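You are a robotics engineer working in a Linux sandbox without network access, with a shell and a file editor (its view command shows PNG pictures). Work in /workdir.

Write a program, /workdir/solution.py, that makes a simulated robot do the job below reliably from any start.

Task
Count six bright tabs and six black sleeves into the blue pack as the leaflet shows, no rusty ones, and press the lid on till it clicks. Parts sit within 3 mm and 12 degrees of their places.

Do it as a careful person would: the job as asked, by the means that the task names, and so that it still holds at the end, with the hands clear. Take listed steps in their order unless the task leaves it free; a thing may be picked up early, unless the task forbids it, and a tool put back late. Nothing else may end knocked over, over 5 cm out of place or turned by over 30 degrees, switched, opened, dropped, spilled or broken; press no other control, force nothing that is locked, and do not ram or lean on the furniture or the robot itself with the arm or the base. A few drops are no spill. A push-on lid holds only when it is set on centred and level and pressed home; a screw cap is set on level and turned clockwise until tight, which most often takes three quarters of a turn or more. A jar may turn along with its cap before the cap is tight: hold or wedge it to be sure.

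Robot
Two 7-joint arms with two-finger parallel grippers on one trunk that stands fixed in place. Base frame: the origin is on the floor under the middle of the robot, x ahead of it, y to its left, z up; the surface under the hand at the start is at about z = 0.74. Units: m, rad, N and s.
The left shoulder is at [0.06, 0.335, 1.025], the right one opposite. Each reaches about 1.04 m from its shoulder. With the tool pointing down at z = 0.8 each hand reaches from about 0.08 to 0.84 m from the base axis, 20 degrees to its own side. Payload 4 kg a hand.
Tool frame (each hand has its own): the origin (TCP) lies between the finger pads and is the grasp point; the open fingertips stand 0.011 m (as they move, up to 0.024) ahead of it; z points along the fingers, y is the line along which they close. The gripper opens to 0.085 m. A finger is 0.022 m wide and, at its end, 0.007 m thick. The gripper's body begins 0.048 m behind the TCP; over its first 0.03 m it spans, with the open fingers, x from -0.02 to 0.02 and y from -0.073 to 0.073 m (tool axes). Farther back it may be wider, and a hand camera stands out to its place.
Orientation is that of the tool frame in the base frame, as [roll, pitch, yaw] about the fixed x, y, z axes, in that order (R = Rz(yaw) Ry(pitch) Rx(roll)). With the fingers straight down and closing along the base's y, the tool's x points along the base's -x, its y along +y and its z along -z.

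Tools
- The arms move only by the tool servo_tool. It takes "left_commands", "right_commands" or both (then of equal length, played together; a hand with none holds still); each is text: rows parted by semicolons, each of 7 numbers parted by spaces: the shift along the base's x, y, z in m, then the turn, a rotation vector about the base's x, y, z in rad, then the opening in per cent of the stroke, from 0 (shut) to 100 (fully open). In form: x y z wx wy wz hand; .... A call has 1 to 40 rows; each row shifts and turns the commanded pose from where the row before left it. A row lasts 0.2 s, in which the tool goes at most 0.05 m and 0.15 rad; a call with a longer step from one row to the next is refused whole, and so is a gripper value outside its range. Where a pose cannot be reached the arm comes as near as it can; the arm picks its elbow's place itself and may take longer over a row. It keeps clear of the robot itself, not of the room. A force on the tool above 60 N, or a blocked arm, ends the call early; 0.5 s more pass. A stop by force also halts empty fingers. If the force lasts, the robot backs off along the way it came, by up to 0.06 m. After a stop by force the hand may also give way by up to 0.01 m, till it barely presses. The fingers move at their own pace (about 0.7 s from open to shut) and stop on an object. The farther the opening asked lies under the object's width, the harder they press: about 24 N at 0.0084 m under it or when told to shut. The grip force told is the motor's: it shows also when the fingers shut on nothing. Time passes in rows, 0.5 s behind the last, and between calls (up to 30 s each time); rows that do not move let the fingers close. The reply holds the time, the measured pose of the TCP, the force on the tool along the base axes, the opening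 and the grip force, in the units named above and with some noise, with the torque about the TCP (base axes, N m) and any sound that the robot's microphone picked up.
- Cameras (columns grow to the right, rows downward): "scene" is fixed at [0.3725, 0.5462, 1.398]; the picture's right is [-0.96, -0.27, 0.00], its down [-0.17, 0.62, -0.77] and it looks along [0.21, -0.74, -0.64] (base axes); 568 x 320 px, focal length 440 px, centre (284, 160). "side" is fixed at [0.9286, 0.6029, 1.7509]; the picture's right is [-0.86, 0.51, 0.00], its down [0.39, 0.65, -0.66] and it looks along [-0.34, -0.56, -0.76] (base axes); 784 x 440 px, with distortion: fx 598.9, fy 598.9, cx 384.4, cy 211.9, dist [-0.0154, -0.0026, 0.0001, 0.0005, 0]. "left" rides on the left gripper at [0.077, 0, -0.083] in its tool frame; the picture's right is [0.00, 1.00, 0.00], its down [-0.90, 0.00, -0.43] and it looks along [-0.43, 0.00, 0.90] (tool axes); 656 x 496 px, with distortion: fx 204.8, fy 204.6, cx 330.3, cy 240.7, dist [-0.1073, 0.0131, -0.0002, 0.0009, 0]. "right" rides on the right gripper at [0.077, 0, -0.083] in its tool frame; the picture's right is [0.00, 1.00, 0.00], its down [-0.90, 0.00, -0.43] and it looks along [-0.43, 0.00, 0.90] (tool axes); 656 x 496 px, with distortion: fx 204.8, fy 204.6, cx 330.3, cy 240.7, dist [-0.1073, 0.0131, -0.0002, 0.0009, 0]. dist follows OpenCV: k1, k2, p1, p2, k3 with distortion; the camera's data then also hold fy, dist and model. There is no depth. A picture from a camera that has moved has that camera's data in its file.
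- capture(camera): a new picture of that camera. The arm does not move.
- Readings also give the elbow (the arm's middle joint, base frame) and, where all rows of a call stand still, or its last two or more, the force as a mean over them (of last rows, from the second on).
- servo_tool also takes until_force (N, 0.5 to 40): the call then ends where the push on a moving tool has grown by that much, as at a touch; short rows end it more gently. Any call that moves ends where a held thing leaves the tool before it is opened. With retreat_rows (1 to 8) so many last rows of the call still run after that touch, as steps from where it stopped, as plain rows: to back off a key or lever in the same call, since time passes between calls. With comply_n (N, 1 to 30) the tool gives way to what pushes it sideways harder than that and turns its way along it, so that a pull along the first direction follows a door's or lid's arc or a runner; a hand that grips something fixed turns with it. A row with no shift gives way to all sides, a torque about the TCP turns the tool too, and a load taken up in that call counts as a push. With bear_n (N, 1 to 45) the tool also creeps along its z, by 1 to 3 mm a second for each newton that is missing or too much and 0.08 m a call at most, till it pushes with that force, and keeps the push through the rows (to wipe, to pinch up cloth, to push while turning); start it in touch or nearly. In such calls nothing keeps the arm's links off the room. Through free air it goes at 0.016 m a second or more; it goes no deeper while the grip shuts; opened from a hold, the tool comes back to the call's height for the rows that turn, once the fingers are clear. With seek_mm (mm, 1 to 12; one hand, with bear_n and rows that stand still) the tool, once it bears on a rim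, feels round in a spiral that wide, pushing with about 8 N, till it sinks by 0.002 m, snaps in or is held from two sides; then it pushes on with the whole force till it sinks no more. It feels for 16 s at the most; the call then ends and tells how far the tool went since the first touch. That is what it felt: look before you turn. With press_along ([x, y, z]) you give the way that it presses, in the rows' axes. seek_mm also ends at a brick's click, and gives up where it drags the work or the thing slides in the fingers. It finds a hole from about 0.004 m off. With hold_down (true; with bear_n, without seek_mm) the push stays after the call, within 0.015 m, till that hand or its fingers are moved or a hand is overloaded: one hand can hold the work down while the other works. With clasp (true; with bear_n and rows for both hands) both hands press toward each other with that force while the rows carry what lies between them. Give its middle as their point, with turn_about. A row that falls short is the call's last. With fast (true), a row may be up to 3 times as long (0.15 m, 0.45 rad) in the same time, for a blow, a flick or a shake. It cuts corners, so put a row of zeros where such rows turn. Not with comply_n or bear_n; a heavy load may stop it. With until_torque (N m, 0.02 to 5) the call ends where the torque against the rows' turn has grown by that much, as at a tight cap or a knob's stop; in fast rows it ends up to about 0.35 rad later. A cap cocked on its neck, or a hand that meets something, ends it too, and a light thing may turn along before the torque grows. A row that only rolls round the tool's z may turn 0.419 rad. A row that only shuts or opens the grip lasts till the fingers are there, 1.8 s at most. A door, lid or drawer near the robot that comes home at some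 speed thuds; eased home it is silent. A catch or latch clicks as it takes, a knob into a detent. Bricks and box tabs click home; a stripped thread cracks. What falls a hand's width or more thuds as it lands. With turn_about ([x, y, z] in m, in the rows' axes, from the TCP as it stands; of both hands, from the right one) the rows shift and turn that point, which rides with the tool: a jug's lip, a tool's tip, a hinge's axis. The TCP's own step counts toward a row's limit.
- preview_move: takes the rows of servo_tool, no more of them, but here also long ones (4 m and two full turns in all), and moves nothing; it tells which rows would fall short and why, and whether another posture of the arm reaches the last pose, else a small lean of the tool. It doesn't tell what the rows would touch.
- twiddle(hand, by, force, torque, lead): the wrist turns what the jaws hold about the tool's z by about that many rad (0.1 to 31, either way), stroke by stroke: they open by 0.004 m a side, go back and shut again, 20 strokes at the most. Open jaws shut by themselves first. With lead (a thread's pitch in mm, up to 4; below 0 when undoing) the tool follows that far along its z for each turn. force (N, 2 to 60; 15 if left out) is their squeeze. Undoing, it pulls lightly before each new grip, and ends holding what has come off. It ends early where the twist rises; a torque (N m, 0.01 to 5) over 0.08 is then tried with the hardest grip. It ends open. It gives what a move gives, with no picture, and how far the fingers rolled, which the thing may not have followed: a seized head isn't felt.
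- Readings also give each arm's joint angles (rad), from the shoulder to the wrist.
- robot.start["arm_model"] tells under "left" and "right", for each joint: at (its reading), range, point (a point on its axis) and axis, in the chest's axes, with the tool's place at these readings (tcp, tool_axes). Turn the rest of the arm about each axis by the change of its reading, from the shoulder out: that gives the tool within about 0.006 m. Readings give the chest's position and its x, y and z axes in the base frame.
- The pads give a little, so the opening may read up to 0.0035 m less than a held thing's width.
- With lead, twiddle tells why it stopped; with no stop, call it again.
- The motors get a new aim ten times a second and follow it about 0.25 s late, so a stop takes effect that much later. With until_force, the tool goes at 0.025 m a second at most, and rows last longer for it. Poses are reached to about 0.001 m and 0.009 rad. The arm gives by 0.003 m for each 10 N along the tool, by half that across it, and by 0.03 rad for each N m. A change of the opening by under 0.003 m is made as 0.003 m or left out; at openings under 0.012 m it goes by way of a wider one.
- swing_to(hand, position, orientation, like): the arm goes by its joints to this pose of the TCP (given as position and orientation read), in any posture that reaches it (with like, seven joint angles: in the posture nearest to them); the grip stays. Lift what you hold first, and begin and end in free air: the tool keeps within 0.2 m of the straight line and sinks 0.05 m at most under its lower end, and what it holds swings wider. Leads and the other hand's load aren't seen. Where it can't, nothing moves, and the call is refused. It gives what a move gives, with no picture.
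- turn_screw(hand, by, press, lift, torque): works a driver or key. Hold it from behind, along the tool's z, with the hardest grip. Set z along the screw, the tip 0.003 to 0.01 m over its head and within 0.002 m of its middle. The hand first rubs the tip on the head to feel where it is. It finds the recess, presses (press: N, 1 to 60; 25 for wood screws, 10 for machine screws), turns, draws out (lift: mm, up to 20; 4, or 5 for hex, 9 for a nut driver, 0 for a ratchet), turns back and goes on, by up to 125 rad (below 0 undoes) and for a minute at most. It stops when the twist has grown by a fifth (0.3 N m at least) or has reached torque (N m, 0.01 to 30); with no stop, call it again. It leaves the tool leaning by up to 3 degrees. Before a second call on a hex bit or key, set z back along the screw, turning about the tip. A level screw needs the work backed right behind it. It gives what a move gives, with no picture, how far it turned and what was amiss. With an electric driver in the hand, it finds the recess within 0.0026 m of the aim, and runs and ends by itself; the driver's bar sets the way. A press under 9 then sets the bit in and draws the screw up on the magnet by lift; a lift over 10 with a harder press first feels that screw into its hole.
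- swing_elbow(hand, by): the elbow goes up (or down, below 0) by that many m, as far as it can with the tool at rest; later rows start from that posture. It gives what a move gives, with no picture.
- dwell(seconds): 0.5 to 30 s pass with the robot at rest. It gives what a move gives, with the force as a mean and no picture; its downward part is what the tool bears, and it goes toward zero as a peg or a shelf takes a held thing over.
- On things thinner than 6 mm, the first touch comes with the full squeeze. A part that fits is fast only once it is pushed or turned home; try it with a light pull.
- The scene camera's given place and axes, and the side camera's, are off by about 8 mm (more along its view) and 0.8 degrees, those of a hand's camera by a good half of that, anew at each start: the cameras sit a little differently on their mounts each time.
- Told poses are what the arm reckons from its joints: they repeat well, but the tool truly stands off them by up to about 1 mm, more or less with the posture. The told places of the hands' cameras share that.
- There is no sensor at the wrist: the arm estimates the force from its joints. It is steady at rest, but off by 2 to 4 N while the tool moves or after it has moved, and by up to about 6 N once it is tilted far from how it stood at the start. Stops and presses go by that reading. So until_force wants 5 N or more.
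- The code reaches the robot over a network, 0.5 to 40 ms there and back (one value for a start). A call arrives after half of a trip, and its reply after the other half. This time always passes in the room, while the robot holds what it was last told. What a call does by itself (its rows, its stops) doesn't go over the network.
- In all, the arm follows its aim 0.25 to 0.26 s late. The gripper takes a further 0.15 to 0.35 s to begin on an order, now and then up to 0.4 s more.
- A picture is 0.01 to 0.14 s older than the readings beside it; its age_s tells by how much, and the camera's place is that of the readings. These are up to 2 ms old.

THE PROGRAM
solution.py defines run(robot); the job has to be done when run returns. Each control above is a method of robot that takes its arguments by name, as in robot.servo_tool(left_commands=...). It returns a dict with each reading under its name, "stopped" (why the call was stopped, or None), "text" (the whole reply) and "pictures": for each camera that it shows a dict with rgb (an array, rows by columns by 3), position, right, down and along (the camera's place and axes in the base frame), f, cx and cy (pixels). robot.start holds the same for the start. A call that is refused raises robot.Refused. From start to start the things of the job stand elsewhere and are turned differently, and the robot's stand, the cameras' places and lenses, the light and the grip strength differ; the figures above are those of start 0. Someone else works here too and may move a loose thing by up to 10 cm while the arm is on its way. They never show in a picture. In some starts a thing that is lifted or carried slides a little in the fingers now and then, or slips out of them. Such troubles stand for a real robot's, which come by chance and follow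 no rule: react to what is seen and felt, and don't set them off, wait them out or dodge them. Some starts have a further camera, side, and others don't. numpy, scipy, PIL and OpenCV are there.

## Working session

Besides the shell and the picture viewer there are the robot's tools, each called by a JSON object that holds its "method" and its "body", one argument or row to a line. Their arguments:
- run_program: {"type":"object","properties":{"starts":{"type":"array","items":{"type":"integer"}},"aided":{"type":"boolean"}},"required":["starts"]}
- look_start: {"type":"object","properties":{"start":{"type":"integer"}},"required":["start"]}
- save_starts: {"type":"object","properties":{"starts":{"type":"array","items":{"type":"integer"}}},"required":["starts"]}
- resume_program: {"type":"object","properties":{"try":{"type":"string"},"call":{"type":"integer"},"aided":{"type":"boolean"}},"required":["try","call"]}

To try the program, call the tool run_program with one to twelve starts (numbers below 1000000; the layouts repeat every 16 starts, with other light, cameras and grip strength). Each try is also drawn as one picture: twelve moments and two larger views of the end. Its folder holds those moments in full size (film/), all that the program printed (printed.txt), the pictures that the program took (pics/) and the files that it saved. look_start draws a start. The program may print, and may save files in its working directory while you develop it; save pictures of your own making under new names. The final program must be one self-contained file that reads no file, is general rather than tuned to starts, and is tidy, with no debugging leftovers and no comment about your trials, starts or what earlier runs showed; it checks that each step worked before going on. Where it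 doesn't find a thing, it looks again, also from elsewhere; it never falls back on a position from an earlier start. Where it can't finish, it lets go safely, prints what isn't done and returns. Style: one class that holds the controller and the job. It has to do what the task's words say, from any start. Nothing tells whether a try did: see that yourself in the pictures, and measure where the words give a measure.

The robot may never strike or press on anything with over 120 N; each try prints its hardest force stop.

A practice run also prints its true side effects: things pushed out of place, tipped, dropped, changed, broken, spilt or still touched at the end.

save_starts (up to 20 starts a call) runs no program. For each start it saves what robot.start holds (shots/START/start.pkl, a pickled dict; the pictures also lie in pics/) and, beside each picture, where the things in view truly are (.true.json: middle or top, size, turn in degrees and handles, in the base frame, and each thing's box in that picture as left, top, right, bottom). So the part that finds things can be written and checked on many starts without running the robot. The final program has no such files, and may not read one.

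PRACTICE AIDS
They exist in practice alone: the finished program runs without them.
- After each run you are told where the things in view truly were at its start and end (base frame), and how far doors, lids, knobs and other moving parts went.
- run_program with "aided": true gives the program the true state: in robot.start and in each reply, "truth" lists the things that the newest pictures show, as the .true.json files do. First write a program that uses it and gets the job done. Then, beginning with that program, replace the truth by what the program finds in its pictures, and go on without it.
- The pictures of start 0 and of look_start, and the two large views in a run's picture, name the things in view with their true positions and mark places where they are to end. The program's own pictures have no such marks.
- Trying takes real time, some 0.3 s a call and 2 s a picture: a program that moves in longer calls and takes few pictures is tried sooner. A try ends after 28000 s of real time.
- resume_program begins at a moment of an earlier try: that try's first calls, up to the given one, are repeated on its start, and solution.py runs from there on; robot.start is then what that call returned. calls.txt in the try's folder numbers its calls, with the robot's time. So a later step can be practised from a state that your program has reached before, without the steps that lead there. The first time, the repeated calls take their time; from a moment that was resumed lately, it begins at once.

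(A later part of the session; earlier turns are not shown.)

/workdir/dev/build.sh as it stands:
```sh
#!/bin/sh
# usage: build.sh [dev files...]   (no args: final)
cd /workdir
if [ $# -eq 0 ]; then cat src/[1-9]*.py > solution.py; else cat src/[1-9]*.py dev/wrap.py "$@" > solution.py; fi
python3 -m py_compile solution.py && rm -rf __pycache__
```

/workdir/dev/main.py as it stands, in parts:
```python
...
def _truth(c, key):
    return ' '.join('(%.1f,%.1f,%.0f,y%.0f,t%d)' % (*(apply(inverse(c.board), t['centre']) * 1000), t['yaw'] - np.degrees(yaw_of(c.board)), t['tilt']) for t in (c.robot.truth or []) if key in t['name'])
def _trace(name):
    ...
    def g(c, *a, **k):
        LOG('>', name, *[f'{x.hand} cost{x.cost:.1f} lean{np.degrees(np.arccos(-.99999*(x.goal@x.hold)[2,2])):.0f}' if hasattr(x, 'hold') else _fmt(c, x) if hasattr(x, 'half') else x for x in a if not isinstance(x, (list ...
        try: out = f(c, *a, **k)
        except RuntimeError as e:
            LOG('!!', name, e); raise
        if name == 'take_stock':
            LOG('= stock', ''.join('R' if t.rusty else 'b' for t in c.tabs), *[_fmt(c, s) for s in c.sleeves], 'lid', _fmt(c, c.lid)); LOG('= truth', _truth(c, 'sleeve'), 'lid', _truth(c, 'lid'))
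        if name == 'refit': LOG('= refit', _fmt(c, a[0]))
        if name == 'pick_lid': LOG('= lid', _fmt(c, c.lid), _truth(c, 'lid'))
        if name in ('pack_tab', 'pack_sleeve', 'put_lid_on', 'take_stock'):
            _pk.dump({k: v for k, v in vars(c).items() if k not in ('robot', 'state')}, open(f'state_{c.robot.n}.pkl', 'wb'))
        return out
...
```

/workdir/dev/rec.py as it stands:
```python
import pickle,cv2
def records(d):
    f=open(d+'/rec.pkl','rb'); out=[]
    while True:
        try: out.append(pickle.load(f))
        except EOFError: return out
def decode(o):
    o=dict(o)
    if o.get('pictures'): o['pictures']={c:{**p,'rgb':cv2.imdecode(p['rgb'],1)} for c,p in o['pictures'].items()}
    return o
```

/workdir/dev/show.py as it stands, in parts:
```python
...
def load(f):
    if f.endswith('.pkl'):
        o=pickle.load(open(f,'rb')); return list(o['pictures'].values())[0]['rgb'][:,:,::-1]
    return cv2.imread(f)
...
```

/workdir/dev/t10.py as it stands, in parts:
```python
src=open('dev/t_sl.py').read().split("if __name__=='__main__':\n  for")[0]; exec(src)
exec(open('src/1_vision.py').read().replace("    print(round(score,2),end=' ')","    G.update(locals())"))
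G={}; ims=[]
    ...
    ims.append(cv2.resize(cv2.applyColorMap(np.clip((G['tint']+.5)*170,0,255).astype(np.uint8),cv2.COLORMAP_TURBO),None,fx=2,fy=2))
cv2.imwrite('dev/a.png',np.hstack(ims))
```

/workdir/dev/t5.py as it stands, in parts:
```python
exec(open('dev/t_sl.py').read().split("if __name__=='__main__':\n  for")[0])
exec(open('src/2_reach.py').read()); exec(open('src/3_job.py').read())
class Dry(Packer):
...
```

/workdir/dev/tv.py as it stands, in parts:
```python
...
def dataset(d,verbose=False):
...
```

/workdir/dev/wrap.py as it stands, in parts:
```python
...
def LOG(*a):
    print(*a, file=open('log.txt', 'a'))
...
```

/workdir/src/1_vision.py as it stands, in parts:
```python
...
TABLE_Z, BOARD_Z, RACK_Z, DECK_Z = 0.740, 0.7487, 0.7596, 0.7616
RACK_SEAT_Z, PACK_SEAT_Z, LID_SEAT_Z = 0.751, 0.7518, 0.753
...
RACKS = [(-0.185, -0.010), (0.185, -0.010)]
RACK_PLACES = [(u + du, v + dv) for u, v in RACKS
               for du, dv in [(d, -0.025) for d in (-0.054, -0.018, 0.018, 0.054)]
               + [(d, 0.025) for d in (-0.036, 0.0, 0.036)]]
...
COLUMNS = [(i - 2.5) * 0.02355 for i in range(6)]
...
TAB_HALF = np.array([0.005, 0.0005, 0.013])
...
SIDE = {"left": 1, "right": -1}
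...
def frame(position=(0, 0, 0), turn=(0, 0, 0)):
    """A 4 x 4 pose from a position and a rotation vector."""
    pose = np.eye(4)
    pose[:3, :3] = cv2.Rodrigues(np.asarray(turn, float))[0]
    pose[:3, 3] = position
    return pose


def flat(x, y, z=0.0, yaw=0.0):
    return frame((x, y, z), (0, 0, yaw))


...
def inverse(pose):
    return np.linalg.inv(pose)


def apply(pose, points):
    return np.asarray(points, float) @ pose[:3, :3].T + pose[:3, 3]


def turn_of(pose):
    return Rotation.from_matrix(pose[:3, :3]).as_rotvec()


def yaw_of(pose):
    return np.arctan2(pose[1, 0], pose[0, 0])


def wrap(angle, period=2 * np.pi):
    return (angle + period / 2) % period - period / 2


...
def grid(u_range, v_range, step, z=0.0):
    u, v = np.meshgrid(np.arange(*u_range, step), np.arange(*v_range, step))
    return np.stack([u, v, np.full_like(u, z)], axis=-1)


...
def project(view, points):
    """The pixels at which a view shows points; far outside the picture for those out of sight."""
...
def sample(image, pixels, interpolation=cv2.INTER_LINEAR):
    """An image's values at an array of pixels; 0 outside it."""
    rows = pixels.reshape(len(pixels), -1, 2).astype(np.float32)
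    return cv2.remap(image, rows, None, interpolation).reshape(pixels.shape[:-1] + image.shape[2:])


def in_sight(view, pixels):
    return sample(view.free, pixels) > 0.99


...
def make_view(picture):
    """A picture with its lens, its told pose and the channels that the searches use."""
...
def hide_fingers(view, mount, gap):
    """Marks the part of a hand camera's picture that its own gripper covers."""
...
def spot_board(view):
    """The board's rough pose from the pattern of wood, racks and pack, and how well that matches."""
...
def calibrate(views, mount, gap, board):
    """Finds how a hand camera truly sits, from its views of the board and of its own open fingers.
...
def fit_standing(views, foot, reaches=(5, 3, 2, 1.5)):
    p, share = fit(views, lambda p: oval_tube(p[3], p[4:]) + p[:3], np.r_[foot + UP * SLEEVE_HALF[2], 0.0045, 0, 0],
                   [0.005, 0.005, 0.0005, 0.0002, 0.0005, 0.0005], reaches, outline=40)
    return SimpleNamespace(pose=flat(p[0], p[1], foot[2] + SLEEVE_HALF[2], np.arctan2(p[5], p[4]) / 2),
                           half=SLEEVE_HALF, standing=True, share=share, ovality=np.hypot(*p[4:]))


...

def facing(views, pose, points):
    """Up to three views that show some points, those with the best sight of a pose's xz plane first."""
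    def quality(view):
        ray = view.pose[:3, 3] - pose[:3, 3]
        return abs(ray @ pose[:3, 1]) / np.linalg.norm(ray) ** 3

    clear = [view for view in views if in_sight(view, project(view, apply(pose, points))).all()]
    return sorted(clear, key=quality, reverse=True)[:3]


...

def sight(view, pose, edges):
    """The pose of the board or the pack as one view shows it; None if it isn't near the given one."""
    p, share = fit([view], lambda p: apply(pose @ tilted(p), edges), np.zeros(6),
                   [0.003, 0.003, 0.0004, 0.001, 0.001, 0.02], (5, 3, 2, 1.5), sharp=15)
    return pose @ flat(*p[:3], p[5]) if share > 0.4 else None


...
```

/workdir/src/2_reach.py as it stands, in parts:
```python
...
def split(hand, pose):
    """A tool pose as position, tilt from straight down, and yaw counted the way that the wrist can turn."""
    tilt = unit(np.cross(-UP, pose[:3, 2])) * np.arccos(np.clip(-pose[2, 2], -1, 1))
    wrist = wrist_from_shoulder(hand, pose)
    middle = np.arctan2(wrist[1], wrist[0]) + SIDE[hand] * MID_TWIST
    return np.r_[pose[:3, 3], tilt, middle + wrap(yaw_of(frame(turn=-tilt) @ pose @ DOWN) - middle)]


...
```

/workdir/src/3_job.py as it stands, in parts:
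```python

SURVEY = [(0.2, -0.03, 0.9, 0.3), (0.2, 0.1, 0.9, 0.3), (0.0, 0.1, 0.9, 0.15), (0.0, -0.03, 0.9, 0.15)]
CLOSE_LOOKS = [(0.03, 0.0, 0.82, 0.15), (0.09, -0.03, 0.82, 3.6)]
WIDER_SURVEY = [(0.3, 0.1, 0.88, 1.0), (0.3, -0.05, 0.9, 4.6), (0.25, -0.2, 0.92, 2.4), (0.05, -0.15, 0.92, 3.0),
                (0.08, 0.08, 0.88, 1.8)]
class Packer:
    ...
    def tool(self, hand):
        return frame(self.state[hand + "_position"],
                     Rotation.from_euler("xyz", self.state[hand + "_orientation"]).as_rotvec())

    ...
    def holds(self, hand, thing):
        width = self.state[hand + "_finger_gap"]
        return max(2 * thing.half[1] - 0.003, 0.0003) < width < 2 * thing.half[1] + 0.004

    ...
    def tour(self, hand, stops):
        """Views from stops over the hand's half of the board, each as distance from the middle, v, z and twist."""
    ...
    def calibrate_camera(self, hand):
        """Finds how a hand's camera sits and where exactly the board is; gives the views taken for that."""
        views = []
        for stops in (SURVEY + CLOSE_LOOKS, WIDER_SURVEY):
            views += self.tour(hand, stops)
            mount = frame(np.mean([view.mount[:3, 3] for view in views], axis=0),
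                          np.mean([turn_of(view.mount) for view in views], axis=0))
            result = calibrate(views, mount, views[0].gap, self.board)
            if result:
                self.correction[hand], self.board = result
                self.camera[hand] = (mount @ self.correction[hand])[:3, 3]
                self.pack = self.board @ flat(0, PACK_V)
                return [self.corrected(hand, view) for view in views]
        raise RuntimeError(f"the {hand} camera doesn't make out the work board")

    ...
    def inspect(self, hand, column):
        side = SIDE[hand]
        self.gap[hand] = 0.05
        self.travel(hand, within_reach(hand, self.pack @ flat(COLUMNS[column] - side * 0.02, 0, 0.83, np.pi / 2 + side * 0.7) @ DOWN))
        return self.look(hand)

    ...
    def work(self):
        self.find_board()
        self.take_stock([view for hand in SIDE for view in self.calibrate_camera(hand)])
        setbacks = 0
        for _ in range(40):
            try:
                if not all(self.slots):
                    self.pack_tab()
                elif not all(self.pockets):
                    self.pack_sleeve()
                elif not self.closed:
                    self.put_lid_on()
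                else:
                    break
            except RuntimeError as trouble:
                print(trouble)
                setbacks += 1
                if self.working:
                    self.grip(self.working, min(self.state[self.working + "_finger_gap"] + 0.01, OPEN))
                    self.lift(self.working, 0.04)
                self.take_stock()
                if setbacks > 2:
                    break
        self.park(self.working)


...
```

View /workdir/runs/010_start1/film.png

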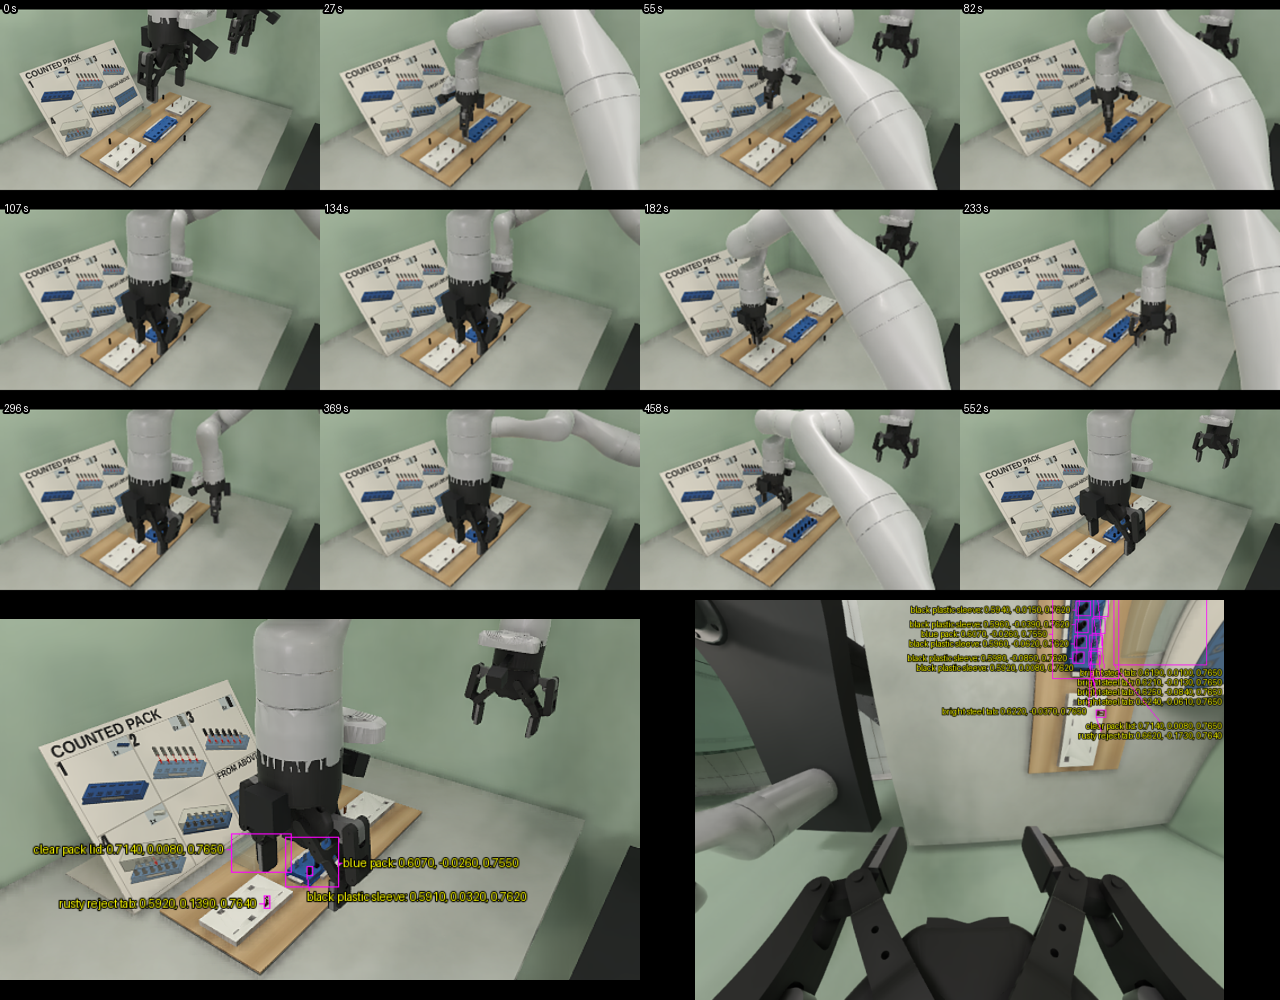

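```bash
cd /workdir && grep -n -A22 'put_lid_on$' runs/010_start1/log.txt | cut -c1-200 | head -40; grep -n -B12 -A3 '!! refit' runs/010_start9/log.txt | cut -c1-250; grep '^=' runs/010_start9/log.txt | cut -c1-330; cat runs/010_start4/log.txt | cut -c1-150 | head -20
```

```text
379:> put_lid_on
380-> pick_lid left cost2.1 lean6
381-> park right
382-  #253 servo r t=413.8 [0.3994, -0.2693, 1.0002] F [-0.5, 0.7, 1.4] gap 0.05 0.1   
383-  #254 servo l t=417.4 [0.713, 0.0088, 0.8515] F [-2.9, 0.9, -0.6] gap 0.072 0.1   
384-  #255 capture left 
385-  #256 servo l t=418.7 [0.7133, 0.0094, 0.8165] F [-2.1, -0.4, 1.2] gap 0.072 0.0   
386-  #257 capture left 
387-> pick left cost2.1 lean6 (-27.9,78.3,764.7,y2 s0.93)
388-  #258 servo l t=420.9 [0.7132, 0.0093, 0.802] F [-0.8, -0.8, 0.4] gap 0.072 0.0   
389-  #259 servo l t=423.1 [0.7133, 0.0093, 0.7815] F [0.0, -0.7, 2.2] gap 0.072 0.1 {'until_force': 6}  
390-  #260 servo l t=425.1 [0.7133, 0.0091, 0.7824] F [-0.53, -0.77, 2.79] gap 0.054 20.6   
391-!! pick the fingers found nothing to hold
392-!! pick_lid the fingers found nothing to hold
393-!! put_lid_on the fingers found nothing to hold
394-  #261 servo l t=426.6 [0.7135, 0.0092, 0.7816] F [-1.57, -0.83, 1.2] gap 0.0644 0.2   
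395-  #262 servo l t=428.7 [0.7133, 0.009, 0.822] F [-3.4, -0.5, -2.8] gap 0.0644 0.1   
396-> take_stock
397-> tour left
398-  #263 servo l t=431.8 [0.5946, 0.1727, 0.8994] F [-2.0, -1.3, -0.6] gap 0.0851 0.0   
399-  #264 capture left 
400-  #265 servo l t=433.4 [0.7237, 0.1801, 0.8992] F [-3.2, 0.0, -0.3] gap 0.0851 0.1   
401-  #266 capture left 
--
427:> put_lid_on
428-> pick_lid left cost1.9 lean6
429-  #285 servo l t=460.5 [0.7133, 0.0095, 0.8523] F [-2.2, -0.6, -0.1] gap 0.0724 0.1   
430-  #286 capture left 
431-  #287 servo l t=461.8 [0.7126, 0.0087, 0.8169] F [-1.3, 0.4, 1.5] gap 0.0724 0.1   
432-  #288 capture left 
433-> pick left cost1.9 lean6 (-27.8,78.3,764.8,y2 s0.92)
434-  #289 servo l t=463.9 [0.7136, 0.01, 0.8012] F [-3.0, 0.0, 1.4] gap 0.0724 0.0   
435-  #290 servo l t=464.8 [0.7135, 0.0084, 0.8013] F [-2.9, 0.6, 0.3] gap 0.0724 0.1   
436-  #291 servo l t=465.7 [0.7137, 0.0101, 0.8011] F [-3.0, -0.5, 0.0] gap 0.0724 0.0   
437-  #292 servo l t=466.6 [0.7138, 0.0086, 0.8016] F [-2.5, -0.1, -0.9] gap 0.0724 0.0   
438-  #293 servo l t=468.8 [0.7135, 0.0087, 0.7811] F [-1.2, 1.4, 0.4] gap 0.0724 0.1 {'until_force': 6}  
439-  #294 servo l t=470.8 [0.7139, 0.0089, 0.7807] F [-1.39, 0.94, 0.8] gap 0.054 19.9   
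440-!! pick the fingers found nothing to hold
441-!! pick_lid the fingers found nothing to hold
442-!! put_lid_on the fingers found nothing to hold
370-> set_down right cost6.1 lean36 (-99.9,-193.7,744.0,y27 L s0.95)
371-  #255 servo r t=430.1 [0.5132, -0.0378, 0.784] F [1.3, -1.1, -0.6] gap 0.0092 28.6   
372-  #256 servo r t=434.7 [0.4937, -0.1999, 0.7853] F [-0.4, -0.9, 0.4] gap 0.0092 28.5   
373-  #257 servo r t=437.6 [0.4941, -0.1995, 0.7701] F [-0.5, -0.6, 4.3] gap 0.0092 28.6 {'until_force': 6}  
374-> release right cost6.1 lean36
375-  #258 servo r t=439.0 [0.4935, -0.2, 0.7684] F [-0.05, -0.53, 1.35] gap 0.0175 0.0   
376-  #259 servo r t=440.9 [0.4937, -0.2002, 0.7984] F [0.4, -0.1, 0.1] gap 0.0175 0.1   
377-> pack_sleeve
378-> look_down_on (100.0,-194.0,750.5,y90 s0.95)
379-  #260 servo r t=444.9 [0.407, -0.2581, 0.8072] F [0.5, 0.7, 0.0] gap 0.0852 0.0   
380-  #261 capture right 
381-> refit (100.0,-194.0,750.5,y90 s0.95)
382:!! refit a sleeve isn't where it was
383-!! look_down_on a sleeve isn't where it was
384-!! pack_sleeve a sleeve isn't where it was
385-  #262 servo r t=446.1 [0.407, -0.258, 0.8074] F [0.4, 0.6, 0.07] gap 0.0852 0.0   
= stock bRbbbbRb (55.5,-168.6,750.5,y91 s1.00) (100.1,-44.9,759.2,y121 s0.99) (-186.1,43.0,759.2,y83 s0.98) (124.2,58.0,759.2,y132 s0.97) (-42.1,-92.9,759.2,y7 s0.96) (-3.3,-121.2,744.0,y-101 L s0.95) lid (-31.5,60.6,764.8,y11 s0.89)
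= truth (99.9,-44.7,759,y123,t0) (55.5,-169.1,750,y92,t0) (-185.9,42.6,759,y81,t0) (123.8,58.2,759,y128,t0) (-42.1,-92.7,759,y10,t0) (-3.0,-121.0,744,y170,t90) lid (-30.8,61.5,765,y12,t0)
= refit (99.7,-45.0,759.2,y124 s0.99)
= refit (99.6,-44.8,759.2,y124 s0.99)
= refit (55.5,-169.0,750.5,y89 s1.00)
= refit (54.8,-168.7,750.5,y89 s1.00)
= refit (-42.2,-93.2,759.2,y9 s0.96)
= refit (-42.1,-93.2,759.2,y9 s0.96)
= refit (123.8,58.0,759.2,y130 s0.97)
= refit (123.3,58.2,759.2,y130 s0.97)
= refit (-186.5,42.9,759.2,y83 s0.98)
= refit (-3.8,-121.1,744.0,y-101 L s0.95)
= refit (-99.9,-193.7,744.0,y27 L s0.95)
= stock bRbbbbRb (92.9,-192.9,750.5,y157 s0.94) lid (-30.9,61.1,765.0,y12 s0.84)
= truth (59.8,-44.5,762,y180,t0) (35.7,-44.2,762,y181,t0) (-58.5,-43.7,762,y0,t0) (-10.4,-44.4,762,y180,t0) (12.6,-43.8,762,y0,t0) (94.3,-193.4,750,y160,t0) lid (-30.8,61.5,765,y12,t0)
= refit (93.7,-193.6,750.5,y162 s0.94)
= refit (93.4,-193.8,750.5,y162 s0.94)
= lid (-31.5,60.4,765.3,y12 s0.97) (-30.8,60.5,765,y12,t0)
= stock bRbbbbRb lid (-148.9,-218.3,755.9,y0 s0.65)
= truth (59.8,-44.5,762,y180,t0) (35.7,-44.2,762,y181,t0) (-58.5,-43.7,762,y0,t0) (-10.4,-44.4,762,y180,t0) (12.6,-43.8,762,y1,t0) (-35.4,-45.1,762,y179,t0) lid (-149.6,-218.5,756,y0,t0)
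= stock bRbbbbRb lid (-148.9,-218.7,756.0,y0 s0.64)
= truth (59.8,-44.5,762,y180,t0) (35.7,-44.2,762,y181,t0) (-58.5,-43.7,762,y0,t0) (-10.4,-44.4,762,y180,t0) (12.6,-43.8,762,y1,t0) (-35.4,-45.1,762,y179,t0) lid (-149.6,-218.5,756,y0,t0)
> work
> find_board
> park right
  #1 swing r t=6.7 [0.4002, -0.2699, 0.9999] F [0.8, 0.9, -0.6] gap 0.0853 0.0   
> park left
  #2 swing l t=10.5 [0.4001, 0.2703, 1.0003] F [0.8, -2.3, -1.5] gap 0.0853 0.0   
> calibrate_camera left
> tour left
  #3 servo l t=13.6 [0.6967, 0.0771, 0.8998] F [-1.5, -0.1, -0.6] gap 0.0853 0.0   
  #4 capture left 
  #5 servo l t=15.3 [0.8273, 0.0647, 0.9004] F [-2.3, -0.5, -0.4] gap 0.0853 0.0   
  #6 capture left 
  #7 servo l t=17.4 [0.8053, -0.1335, 0.8993] F [-0.6, -2.9, -1.2] gap 0.0853 0.1   
  #8 capture left 
  #9 servo l t=19.0 [0.677, -0.1209, 0.9008] F [-0.1, 0.6, -0.7] gap 0.0853 0.0   
  #10 capture left 
  #11 servo l t=20.3 [0.7102, -0.093, 0.8194] F [-0.1, -0.6, -0.2] gap 0.0853 0.1   
  #12 capture left 
  #13 servo l t=26.9 [0.6866, -0.0311, 0.8207] F [0.1, -0.4, -0.5] gap 0.0853 0.2   
  #14 capture left 
```

```bash
cd /workdir && cat > dev/rv.py <<'EOF'
# offline access to recorded runs: views(d) -> list of views with .n .hand .tool .truth .rgb
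import sys,glob,pickle,time
for _f in sorted(glob.glob('src/[1-9]*.py')): exec(open(_f).read())
exec(open('dev/rec.py').read())
np.set_printoptions(precision=2,suppress=True,linewidth=220)
def state(d,last=False):
    fs=sorted(glob.glob(d+'/state_*.pkl'),key=lambda f:int(f.split('_')[-1][:-4]))
    return SimpleNamespace(**pickle.load(open(fs[-1 if last else 0],'rb'))) if fs else None
def views(d,keep=None):
    st=state(d); out={}; s=None
    for n,(name,kw,o) in enumerate(records(d)):
        if 'time_s' in o: s=o
        if name=='capture' and kw['camera'] in SIDE and (keep is None or n in keep):
            o=decode(o); h=kw['camera']; v=make_view(o['pictures'][h])
            v.tool=frame(s[h+'_position'],Rotation.from_euler('xyz',s[h+'_orientation']).as_rotvec())
            v.mount=inverse(v.tool)@v.told; v.gap=s[h+'_finger_gap']; v.hand=h; v.truth=o.get('truth'); v.n=n; v.rgb=o['pictures'][h]['rgb']
            if st and h in st.correction:
                v.pose=v.told@st.correction[h]; hide_fingers(v,v.mount@st.correction[h],v.gap)
            out[n]=v
    return out
def calls_in(d,tag,first=True):
    "capture call numbers that follow '> tag' lines"
    out=[];on=None
    for l in open(d+'/log.txt'):
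        if l.startswith('> '+tag): on=l.strip()
        elif on and ' capture ' in l:
            out.append((int(l.split()[0][1:]),on)); on=None
    return out
def montage(ims,cols,out='dev/a.png'):
    ims=list(ims)
    while len(ims)%cols: ims.append(ims[0]*0)
    cv2.imwrite(out,np.vstack([np.hstack(ims[i:i+cols]) for i in range(0,len(ims),cols)])[:,:,::-1])
def crop(v,p,r=30,sc=4,txt='',pts=None):
    c=project(v,np.array(p,float)); im=cv2.getRectSubPix(v.rgb,(2*r+1,2*r+1),tuple(map(float,c)))
    im=cv2.resize(im,None,fx=sc,fy=sc,interpolation=cv2.INTER_CUBIC)
    if pts is not None:
        for q in (project(v,pts)-c+r+.5)*sc: cv2.circle(im,(int(q[0]),int(q[1])),1,(255,0,0),-1)
    cv2.putText(im,str(txt),(3,12),0,0.4,(255,255,0),1); return im
EOF
cat > dev/t12.py <<'EOF'
exec(open('dev/rv.py').read())
d='runs/010_start4'; V=list(views(d).values())[:6]
st=decode(records(d)[0][2]); sp=[spot_board(make_view(p)) for p in st['pictures'].values()]
print([(k,round(s,2),b[:2,3],np.degrees(yaw_of(b))) for k,(s,b) in zip(st['pictures'],sp)])
board=max(sp,key=lambda s:s[0])[1]
mount = frame(np.mean([view.mount[:3, 3] for view in V], axis=0),np.mean([turn_of(view.mount) for view in V], axis=0))
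_f=fit
def fit(*a,**k):
    o=_f(*a,**k); print(o[0]*1000,round(o[1],2)); return o
print(calibrate(V,mount,V[0].gap,board))
montage([cv2.resize(v.rgb,None,fx=.7,fy=.7) for v in V],3)
EOF
python3 dev/t12.py
```

```text
[('scene', 0.85, array([ 0.69, -0.1 ]), np.float64(-96.00000000000001)), ('right', 0.81, array([ 0.69, -0.13]), np.float64(-97.5)), ('left', 0.78, array([ 0.69, -0.12]), np.float64(-96.00000000000001)), ('side', 0.9, array([ 0.71, -0.12]), np.float64(-96.00000000000001))]
[ 2.14 -1.01 -5.52] 0.95
[-2.98 -0.42  0.37  9.7  -2.29 41.35] 0.28
[-0.46  1.99 -0.07 -0.58 -0.35 -4.72] 0.37
[-0.39  2.94  0.23  0.18 -0.55 17.08] 0.12
[ -0.08  -2.09  -0.51 -17.54   2.86 -35.63] 0.28
[ -8.42   8.24 -20.01 -48.01 -40.88 -26.53] 0.22
[ -1.16   0.96   1.66  -1.11  -5.33 -13.42] 0.29
None
```

View /workdir/dev/a.png

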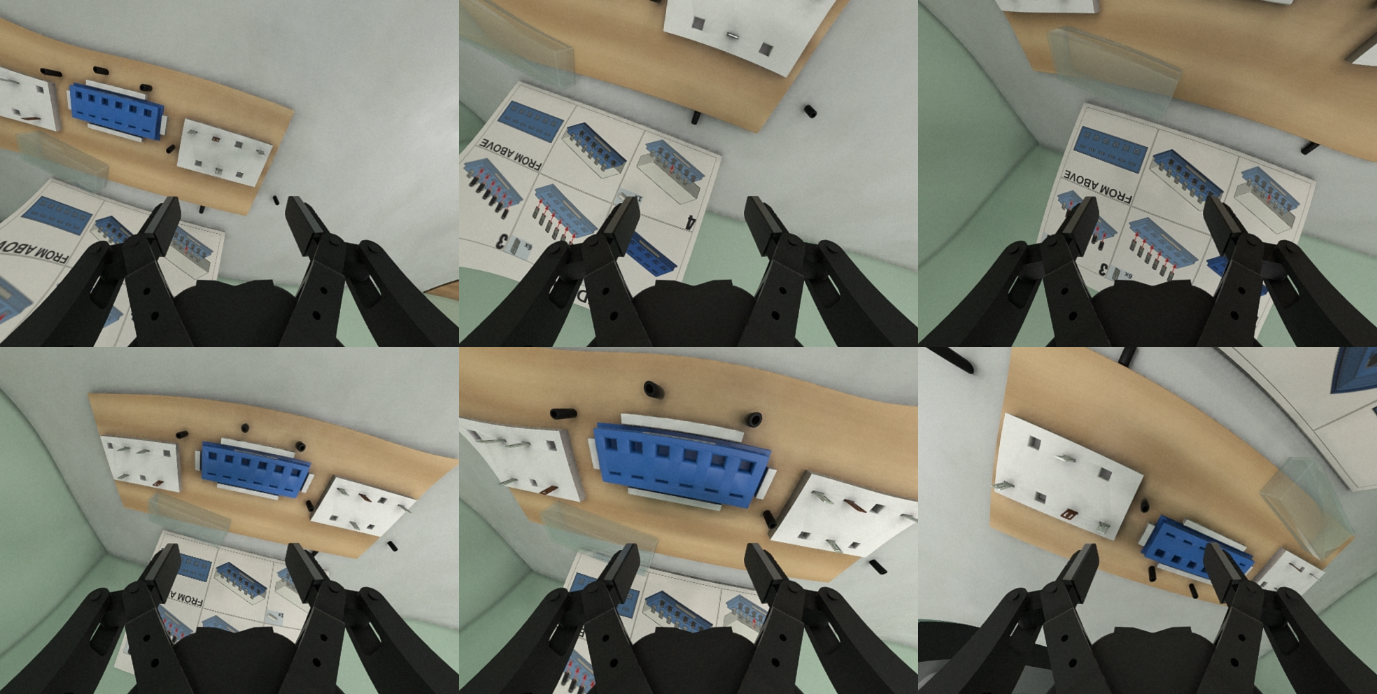

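```bash
cd /workdir && cat > dev/t13.py <<'EOF'
exec(open('dev/rv.py').read())
ims=[]
for d in ['runs/010_start1']:
    st=state(d); cs=calls_in(d,'inspect'); V=views(d,[n for n,_ in cs])
    for n,tag in cs:
        ims.append(crop(V[n],apply(st.pack,(COLUMNS[int(tag[-1])],0,DECK_Z)),55,3,tag))
montage(ims,4)
EOF
python3 dev/t13.py
```

```text
(no output)
```

View /workdir/dev/a.png

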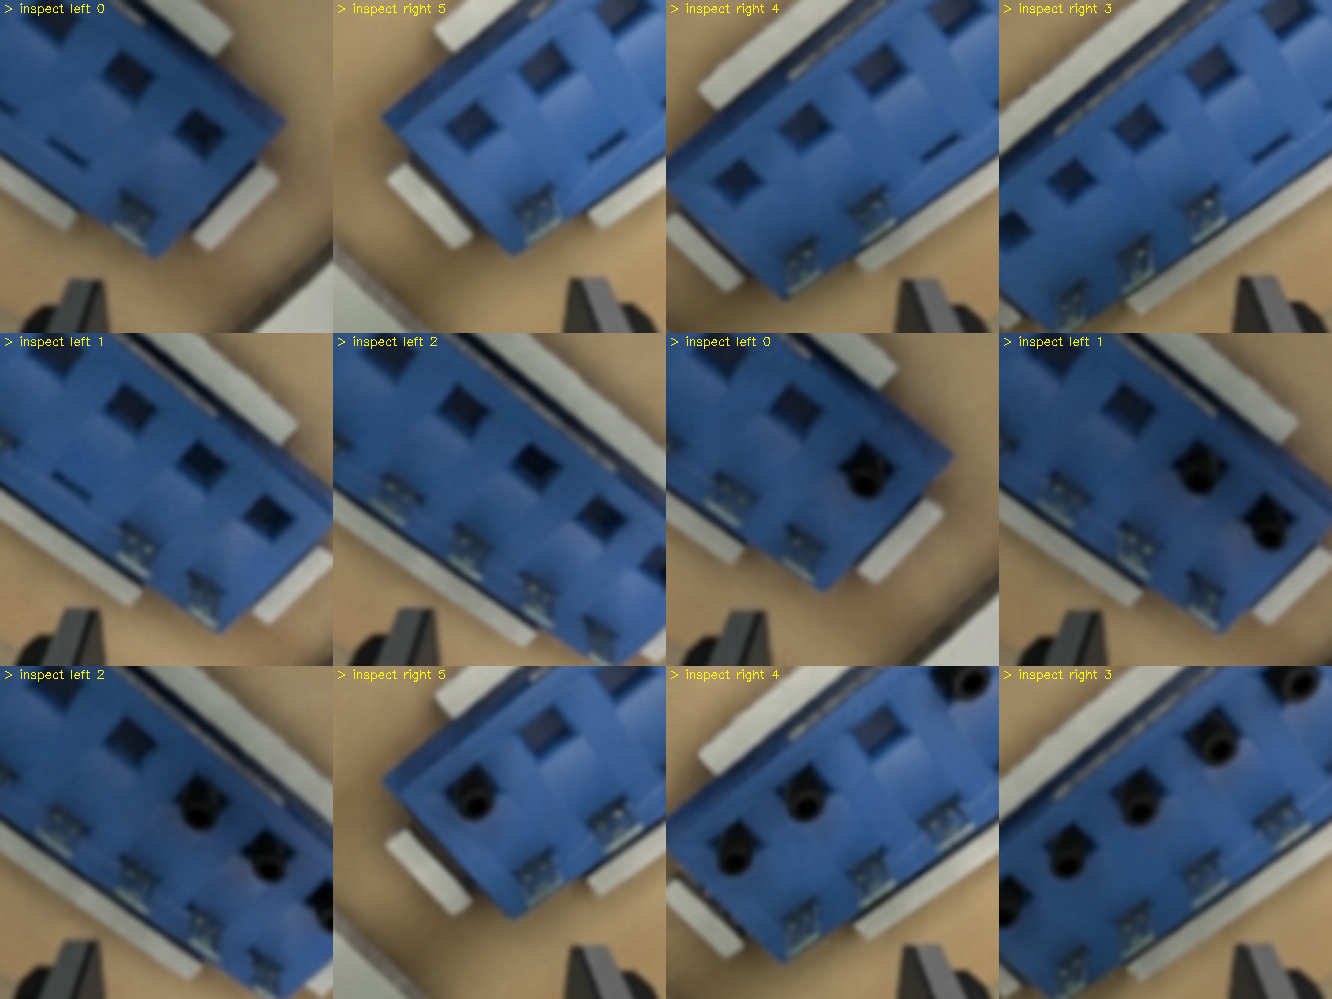

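```bash
cd /workdir && ls runs/006_start19 | tr '\n' ' '; grep -n "rack" dev/collect.py; cat > dev/t14.py <<'EOF'
exec(open('dev/rv.py').read())
ims=[]
for d in ['runs/010_start1']:
    st=state(d); V=views(d,[4,6,17,19,264,266,273,275])
    for n,v in V.items():
        ims.append(crop(v,apply(st.board,(*RACKS[v.hand=='right'],RACK_Z)),82,2,n))
exec(open('dev/tv.py').read().split("if __name__")[0])
V,board=dataset('runs/006_start19')
for k,v in V.items():
    if k.startswith('rack'): ims.append(crop(v,apply(board,(*RACKS[v.hand=='right'],RACK_Z)),82,2,k))
montage(ims,4)
EOF
python3 dev/t14.py
```

```text
cal_left_0.pkl cal_left_1.pkl cal_left_2.pkl cal_left_3.pkl cal_right_0.pkl cal_right_1.pkl cal_right_2.pkl cal_right_3.pkl calls.txt film film.png lid_a.pkl lid_b.pkl log.txt pics printed.txt rack_left.pkl rack_right.pkl sl_0_a.pkl sl_1_a.pkl sl_1_b.pkl sl_2_a.pkl sl_2_b.pkl sl_3_a.pkl sl_3_b.pkl sl_4_a.pkl sl_4_b.pkl sl_5_a.pkl sl_5_b.pkl solution.py sur_left_0.pkl sur_left_1.pkl sur_left_2.pkl sur_left_3.pkl sur_right_0.pkl sur_right_1.pkl sur_right_2.pkl sur_right_3.pkl 70:        go(h,B(-s*0.185,-0.045,0.81),y0+s*1.57,f'rack_{h}',grip=15)
```

View /workdir/dev/a.png

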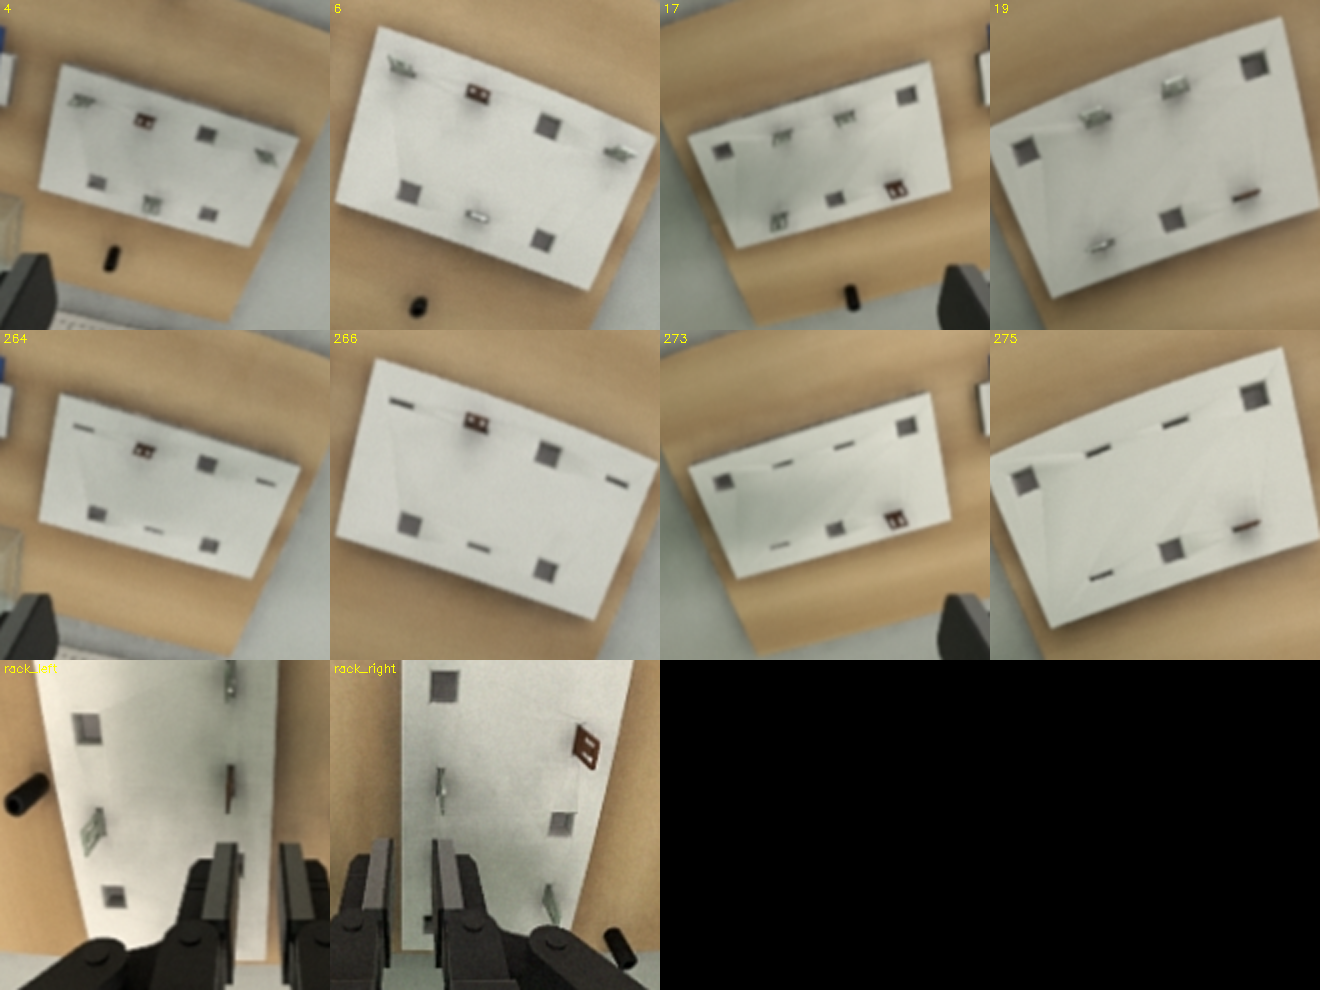

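```bash
cd /workdir && cat > dev/held.py <<'EOF'
exec(open('dev/rv.py').read())
for d in sys.argv[1:]:
    s=None; print(d)
    for n,(name,kw,o) in enumerate(records(d)):
        if 'time_s' in o: s=o
        if name=='capture' and kw['camera'] in SIDE and s[kw['camera']+'_grasp_force']>4:
            h=kw['camera']; T=frame(s[h+'_position'],Rotation.from_euler('xyz',s[h+'_orientation']).as_rotvec())
            ts=[(t['name'].split()[-1],apply(inverse(T),t['centre'])*1000,round(np.degrees(wrap(np.radians(t['yaw'])-yaw_of(T),np.pi))),t['tilt']) for t in o['truth'] if np.linalg.norm(apply(inverse(T),t['centre'])-(0,0,.025))<.025]
            print('  ',n,h[0],s[h+'_finger_gap'],*[f'{a} {b.round(1)} y{c} t{e}' for a,b,c,e in ts])
EOF
python3 dev/held.py runs/010_start{0,1,9}; python3 - <<'EOF'
exec(open('/workdir/dev/rec.py').read())
r=records('/workdir/runs/010_start0')
print(r[57][2]['text'][:700]); print(r[57][2].get('truth') is not None, r[57][1]); print(r[39][2]['truth'][0])
EOF
```

```text
runs/010_start0
   39 r 0.0008 tab [-0.1 -0.3 26.1] y0 t0
runs/010_start1
   40 l 0.0007 tab [-0.   0.3 26.1] y0 t0
   55 r 0.0007 tab [ 0.4  0.3 26.3] y0 t0
   69 r 0.0007
   83 r 0.0007
   100 l 0.0007 tab [ 0.3  0.3 26.3] y0 t0
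   116 l 0.0007 tab [-0.1  0.6 25.8] y0 t0
   133 l 0.0079 sleeve [ 0.3  0.6 27.8] y0 t1
   154 l 0.0079 sleeve [ 1.   0.  27.2] y1 t0
   173 l 0.0085 sleeve [ 0.6 -0.6 27.5] y2 t1
   194 r 0.0085 sleeve [ 1.2  0.4 26.6] y-1 t1
   212 r 0.0085 sleeve [ 0.4 -0.3 27.3] y-2 t1
   243 r 0.0079 sleeve [-0.6  0.4 27.4] y0 t0
runs/010_start9
   40 r 0.0008 tab [ 0.1  0.3 25.4] y0 t0
   54 r 0.0008 tab [-1.3  0.4 25.9] y0 t0
   71 r 0.0008 tab [-0.3 -0.2 26. ] y0 t0
   85 r 0.0008 tab [ 0.7  0.3 25.1] y0 t0
   103 l 0.0008 tab [ 0.3 -0.2 28. ] y0 t0
   122 r 0.0008 tab [-3.7  0.2 33.5] y0 t0
   145 r 0.0084 sleeve [-0.7  0.1 27. ] y-1 t1
   166 r 0.0084 sleeve [ 0.6 -0.4 26.7] y2 t0
   188 r 0.0084 sleeve [-0.3 -0.1 27.5] y1 t1
   208 r 0.0079 sleeve [-0.6  0.  26.7] y0 t0
   225 l 0.0079 sleeve [-0.9 -0.  27.2] y0 t1
   299 r 0.0079 sleeve [ 0.9 -0.7 30.2] y0 t1
time_s: 93.1
left_position: [0.4004, 0.2696, 0.9997]
left_orientation: [3.141, -0.002, -1.573]
left_force: [0.9, -0.3, -0.1]
left_moment: [-0.06, 0.17, -0.08]
left_finger_gap: 0.0851
left_grasp_force: 0.1
left_joint angles: [0.195, 0.143, 0.03, 1.862, -0.007, 1.136, 1.408]
left_elbow: [0.12, 0.3241, 1.441]
right_position: [0.6365, -0.2717, 0.8506]
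right_orientation: [3.141, 0.005, 1.515]
right_force: [-0.9, -2.4, -1.3]
right_moment: [0.29, -0.21, 0.03]
right_finger_gap: 0.0
right_grasp_force: 16.8
right_joint angles: [0.15, 0.812, 0.093, 1.272, -0.072, 1.061, 1.464]
right_elbow: [0.363, -0.29, 1.314]
right joints allow a turn about the tool's z of: [5.061, -2.269]
chest position: [-0.0, 0.00
True {'right_commands': '0.000000 0.000000 0.020250 -0.000000 -0.000000 -0.000000 0.000000;0.000000 0.000000 0.020250 0.000000 0.000000 0.000000 0.000000;-0.003528 0.031033 0.000000 0.001170 0.000032 0.000107 0.000000;-0.003528 0.031033 0.000000 0.001170 0.000032 0.000107 0.000000;-0.003528 0.031033 0.000000 0.001170 0.000032 0.000107 0.000000;-0.003528 0.031033 0.000000 0.001170 0.000032 0.000107 0.000000;-0.003528 0.031033 0.000000 0.001170 0.000031 0.000107 0.000000;-0.003528 0.031033 0.000000 0.001170 0.000031 0.000107 0.000000;0.000000 0.000000 -0.029550 0.000000 0.000000 0.000000 0.000000;0.000000 0.000000 0.000000 0.000000 0.000000 0.000000 0.000000'}
{'name': 'bright steel tab', 'centre': [0.616, 0.158, 0.764], 'size': [0.01, 0.001, 0.026], 'yaw': -93.0, 'tilt': 0, 'foot_top_z': [0.751, 0.777]}
```

```bash
cd /workdir && python3 - <<'EOF'
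import re
p='src/1_vision.py'; s=open(p).read()
a=s.index('def facing(views, pose, points):'); b=s.index('def sight(view, pose, edges):')
s=s[:a]+'''def contrasts(views, pose, heights):
    """How a strip at some heights over a pose differs from its left and right, in the best slanting view.

    Gives its grey, blueness and redness, each less that of both sides, or None if no view shows it well.
    """
    strip = grid((-0.003, 0.0031), heights, 0.001).reshape(-1, 3)[:, (0, 2, 1)]
    points = apply(pose, strip + np.outer((0, -0.011, 0.011), (1, 0, 0))[:, None])
    rays = [(apply(inverse(pose), view.pose[:3, 3]), view) for view in views
            if in_sight(view, project(view, points)).all()]
    rays = [(np.linalg.norm(ray) + abs(ray[0]), view) for ray, view in rays if 0.45 < -ray[1] / ray[2] < 1.3]
    if not rays:
        return None
    view = min(rays, key=lambda pair: pair[0])[1]
    values = np.array([sample(channel, project(view, points))
                       for channel in (np.log(view.grey + 8), view.blueness, view.redness)])
    return values[:, :1] - values[:, 1:]


def find_tabs(views, board):
    """The tabs that stand in the racks, each marked as rusty or not."""
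    tabs = []
    for place in RACK_PLACES:
        pose = board @ flat(*place, RACK_SEAT_Z + TAB_HALF[2])
        seen = contrasts(views, pose, (0.008, 0.0131))
        if seen is not None and np.abs(seen[0]).mean(axis=1).min() > 0.07:
            tabs.append(SimpleNamespace(pose=pose, half=TAB_HALF, rusty=seen[2].mean() > 0.07))
    return tabs


'''+s[b:]
s=s.replace(", ovality=np.hypot(*p[4:]))",")")
open(p,'w').write(s)
p='src/3_job.py'; s=open(p).read()
s=s.replace('''SURVEY = [(0.2, -0.03, 0.9, 0.3), (0.2, 0.1, 0.9, 0.3), (0.0, 0.1, 0.9, 0.15), (0.0, -0.03, 0.9, 0.15)]
CLOSE_LOOKS = [(0.03, 0.0, 0.82, 0.15), (0.09, -0.03, 0.82, 3.6)]''','''SURVEY = [(0.0, -0.03, 0.9, 0.15), (0.0, 0.1, 0.9, 0.15), (0.2, 0.1, 0.9, 0.3), (0.2, -0.03, 0.9, 0.3),
          (0.175, -0.05, 0.82, 0.15), (0.025, -0.05, 0.82, 0.15)]
CLOSE_LOOKS = [(0.09, -0.03, 0.82, 3.6)]''')
s=s.replace('''        views = []
        for stops in (SURVEY + CLOSE_LOOKS, WIDER_SURVEY):
''','''        views = self.tour(hand, SURVEY[:1])
        if not self.correction:
            self.board = spot_board(views[0])[1]
        for stops in (SURVEY[1:] + CLOSE_LOOKS, WIDER_SURVEY):
''')
s=s.replace("max(2 * thing.half[1] - 0.003, 0.0003)","max(2 * thing.half[1] - 0.0045, 0.0003)")
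s=s.replace("if setbacks > 2:","if setbacks > 4:")
s=s.replace("self.pack @ flat(COLUMNS[column] - side * 0.02, 0, 0.83, np.pi / 2 + side * 0.7)","self.pack @ flat(COLUMNS[column] + side * 0.025, -0.025, 0.82, np.pi / 2 + side * 0.4)")
open(p,'w').write(s)
p='dev/main.py'; s=open(p).read()
s=s.replace("LOG('= truth', _truth(c, 'sleeve'), 'lid', _truth(c, 'lid'))","LOG('= truth', _truth(c, 'sleeve'), 'lid', _truth(c, 'lid'), 'tabs', _truth(c, 'bright'))")
open(p,'w').write(s)
EOF
sh dev/build.sh dev/main.py
```

```text
(no output)
```

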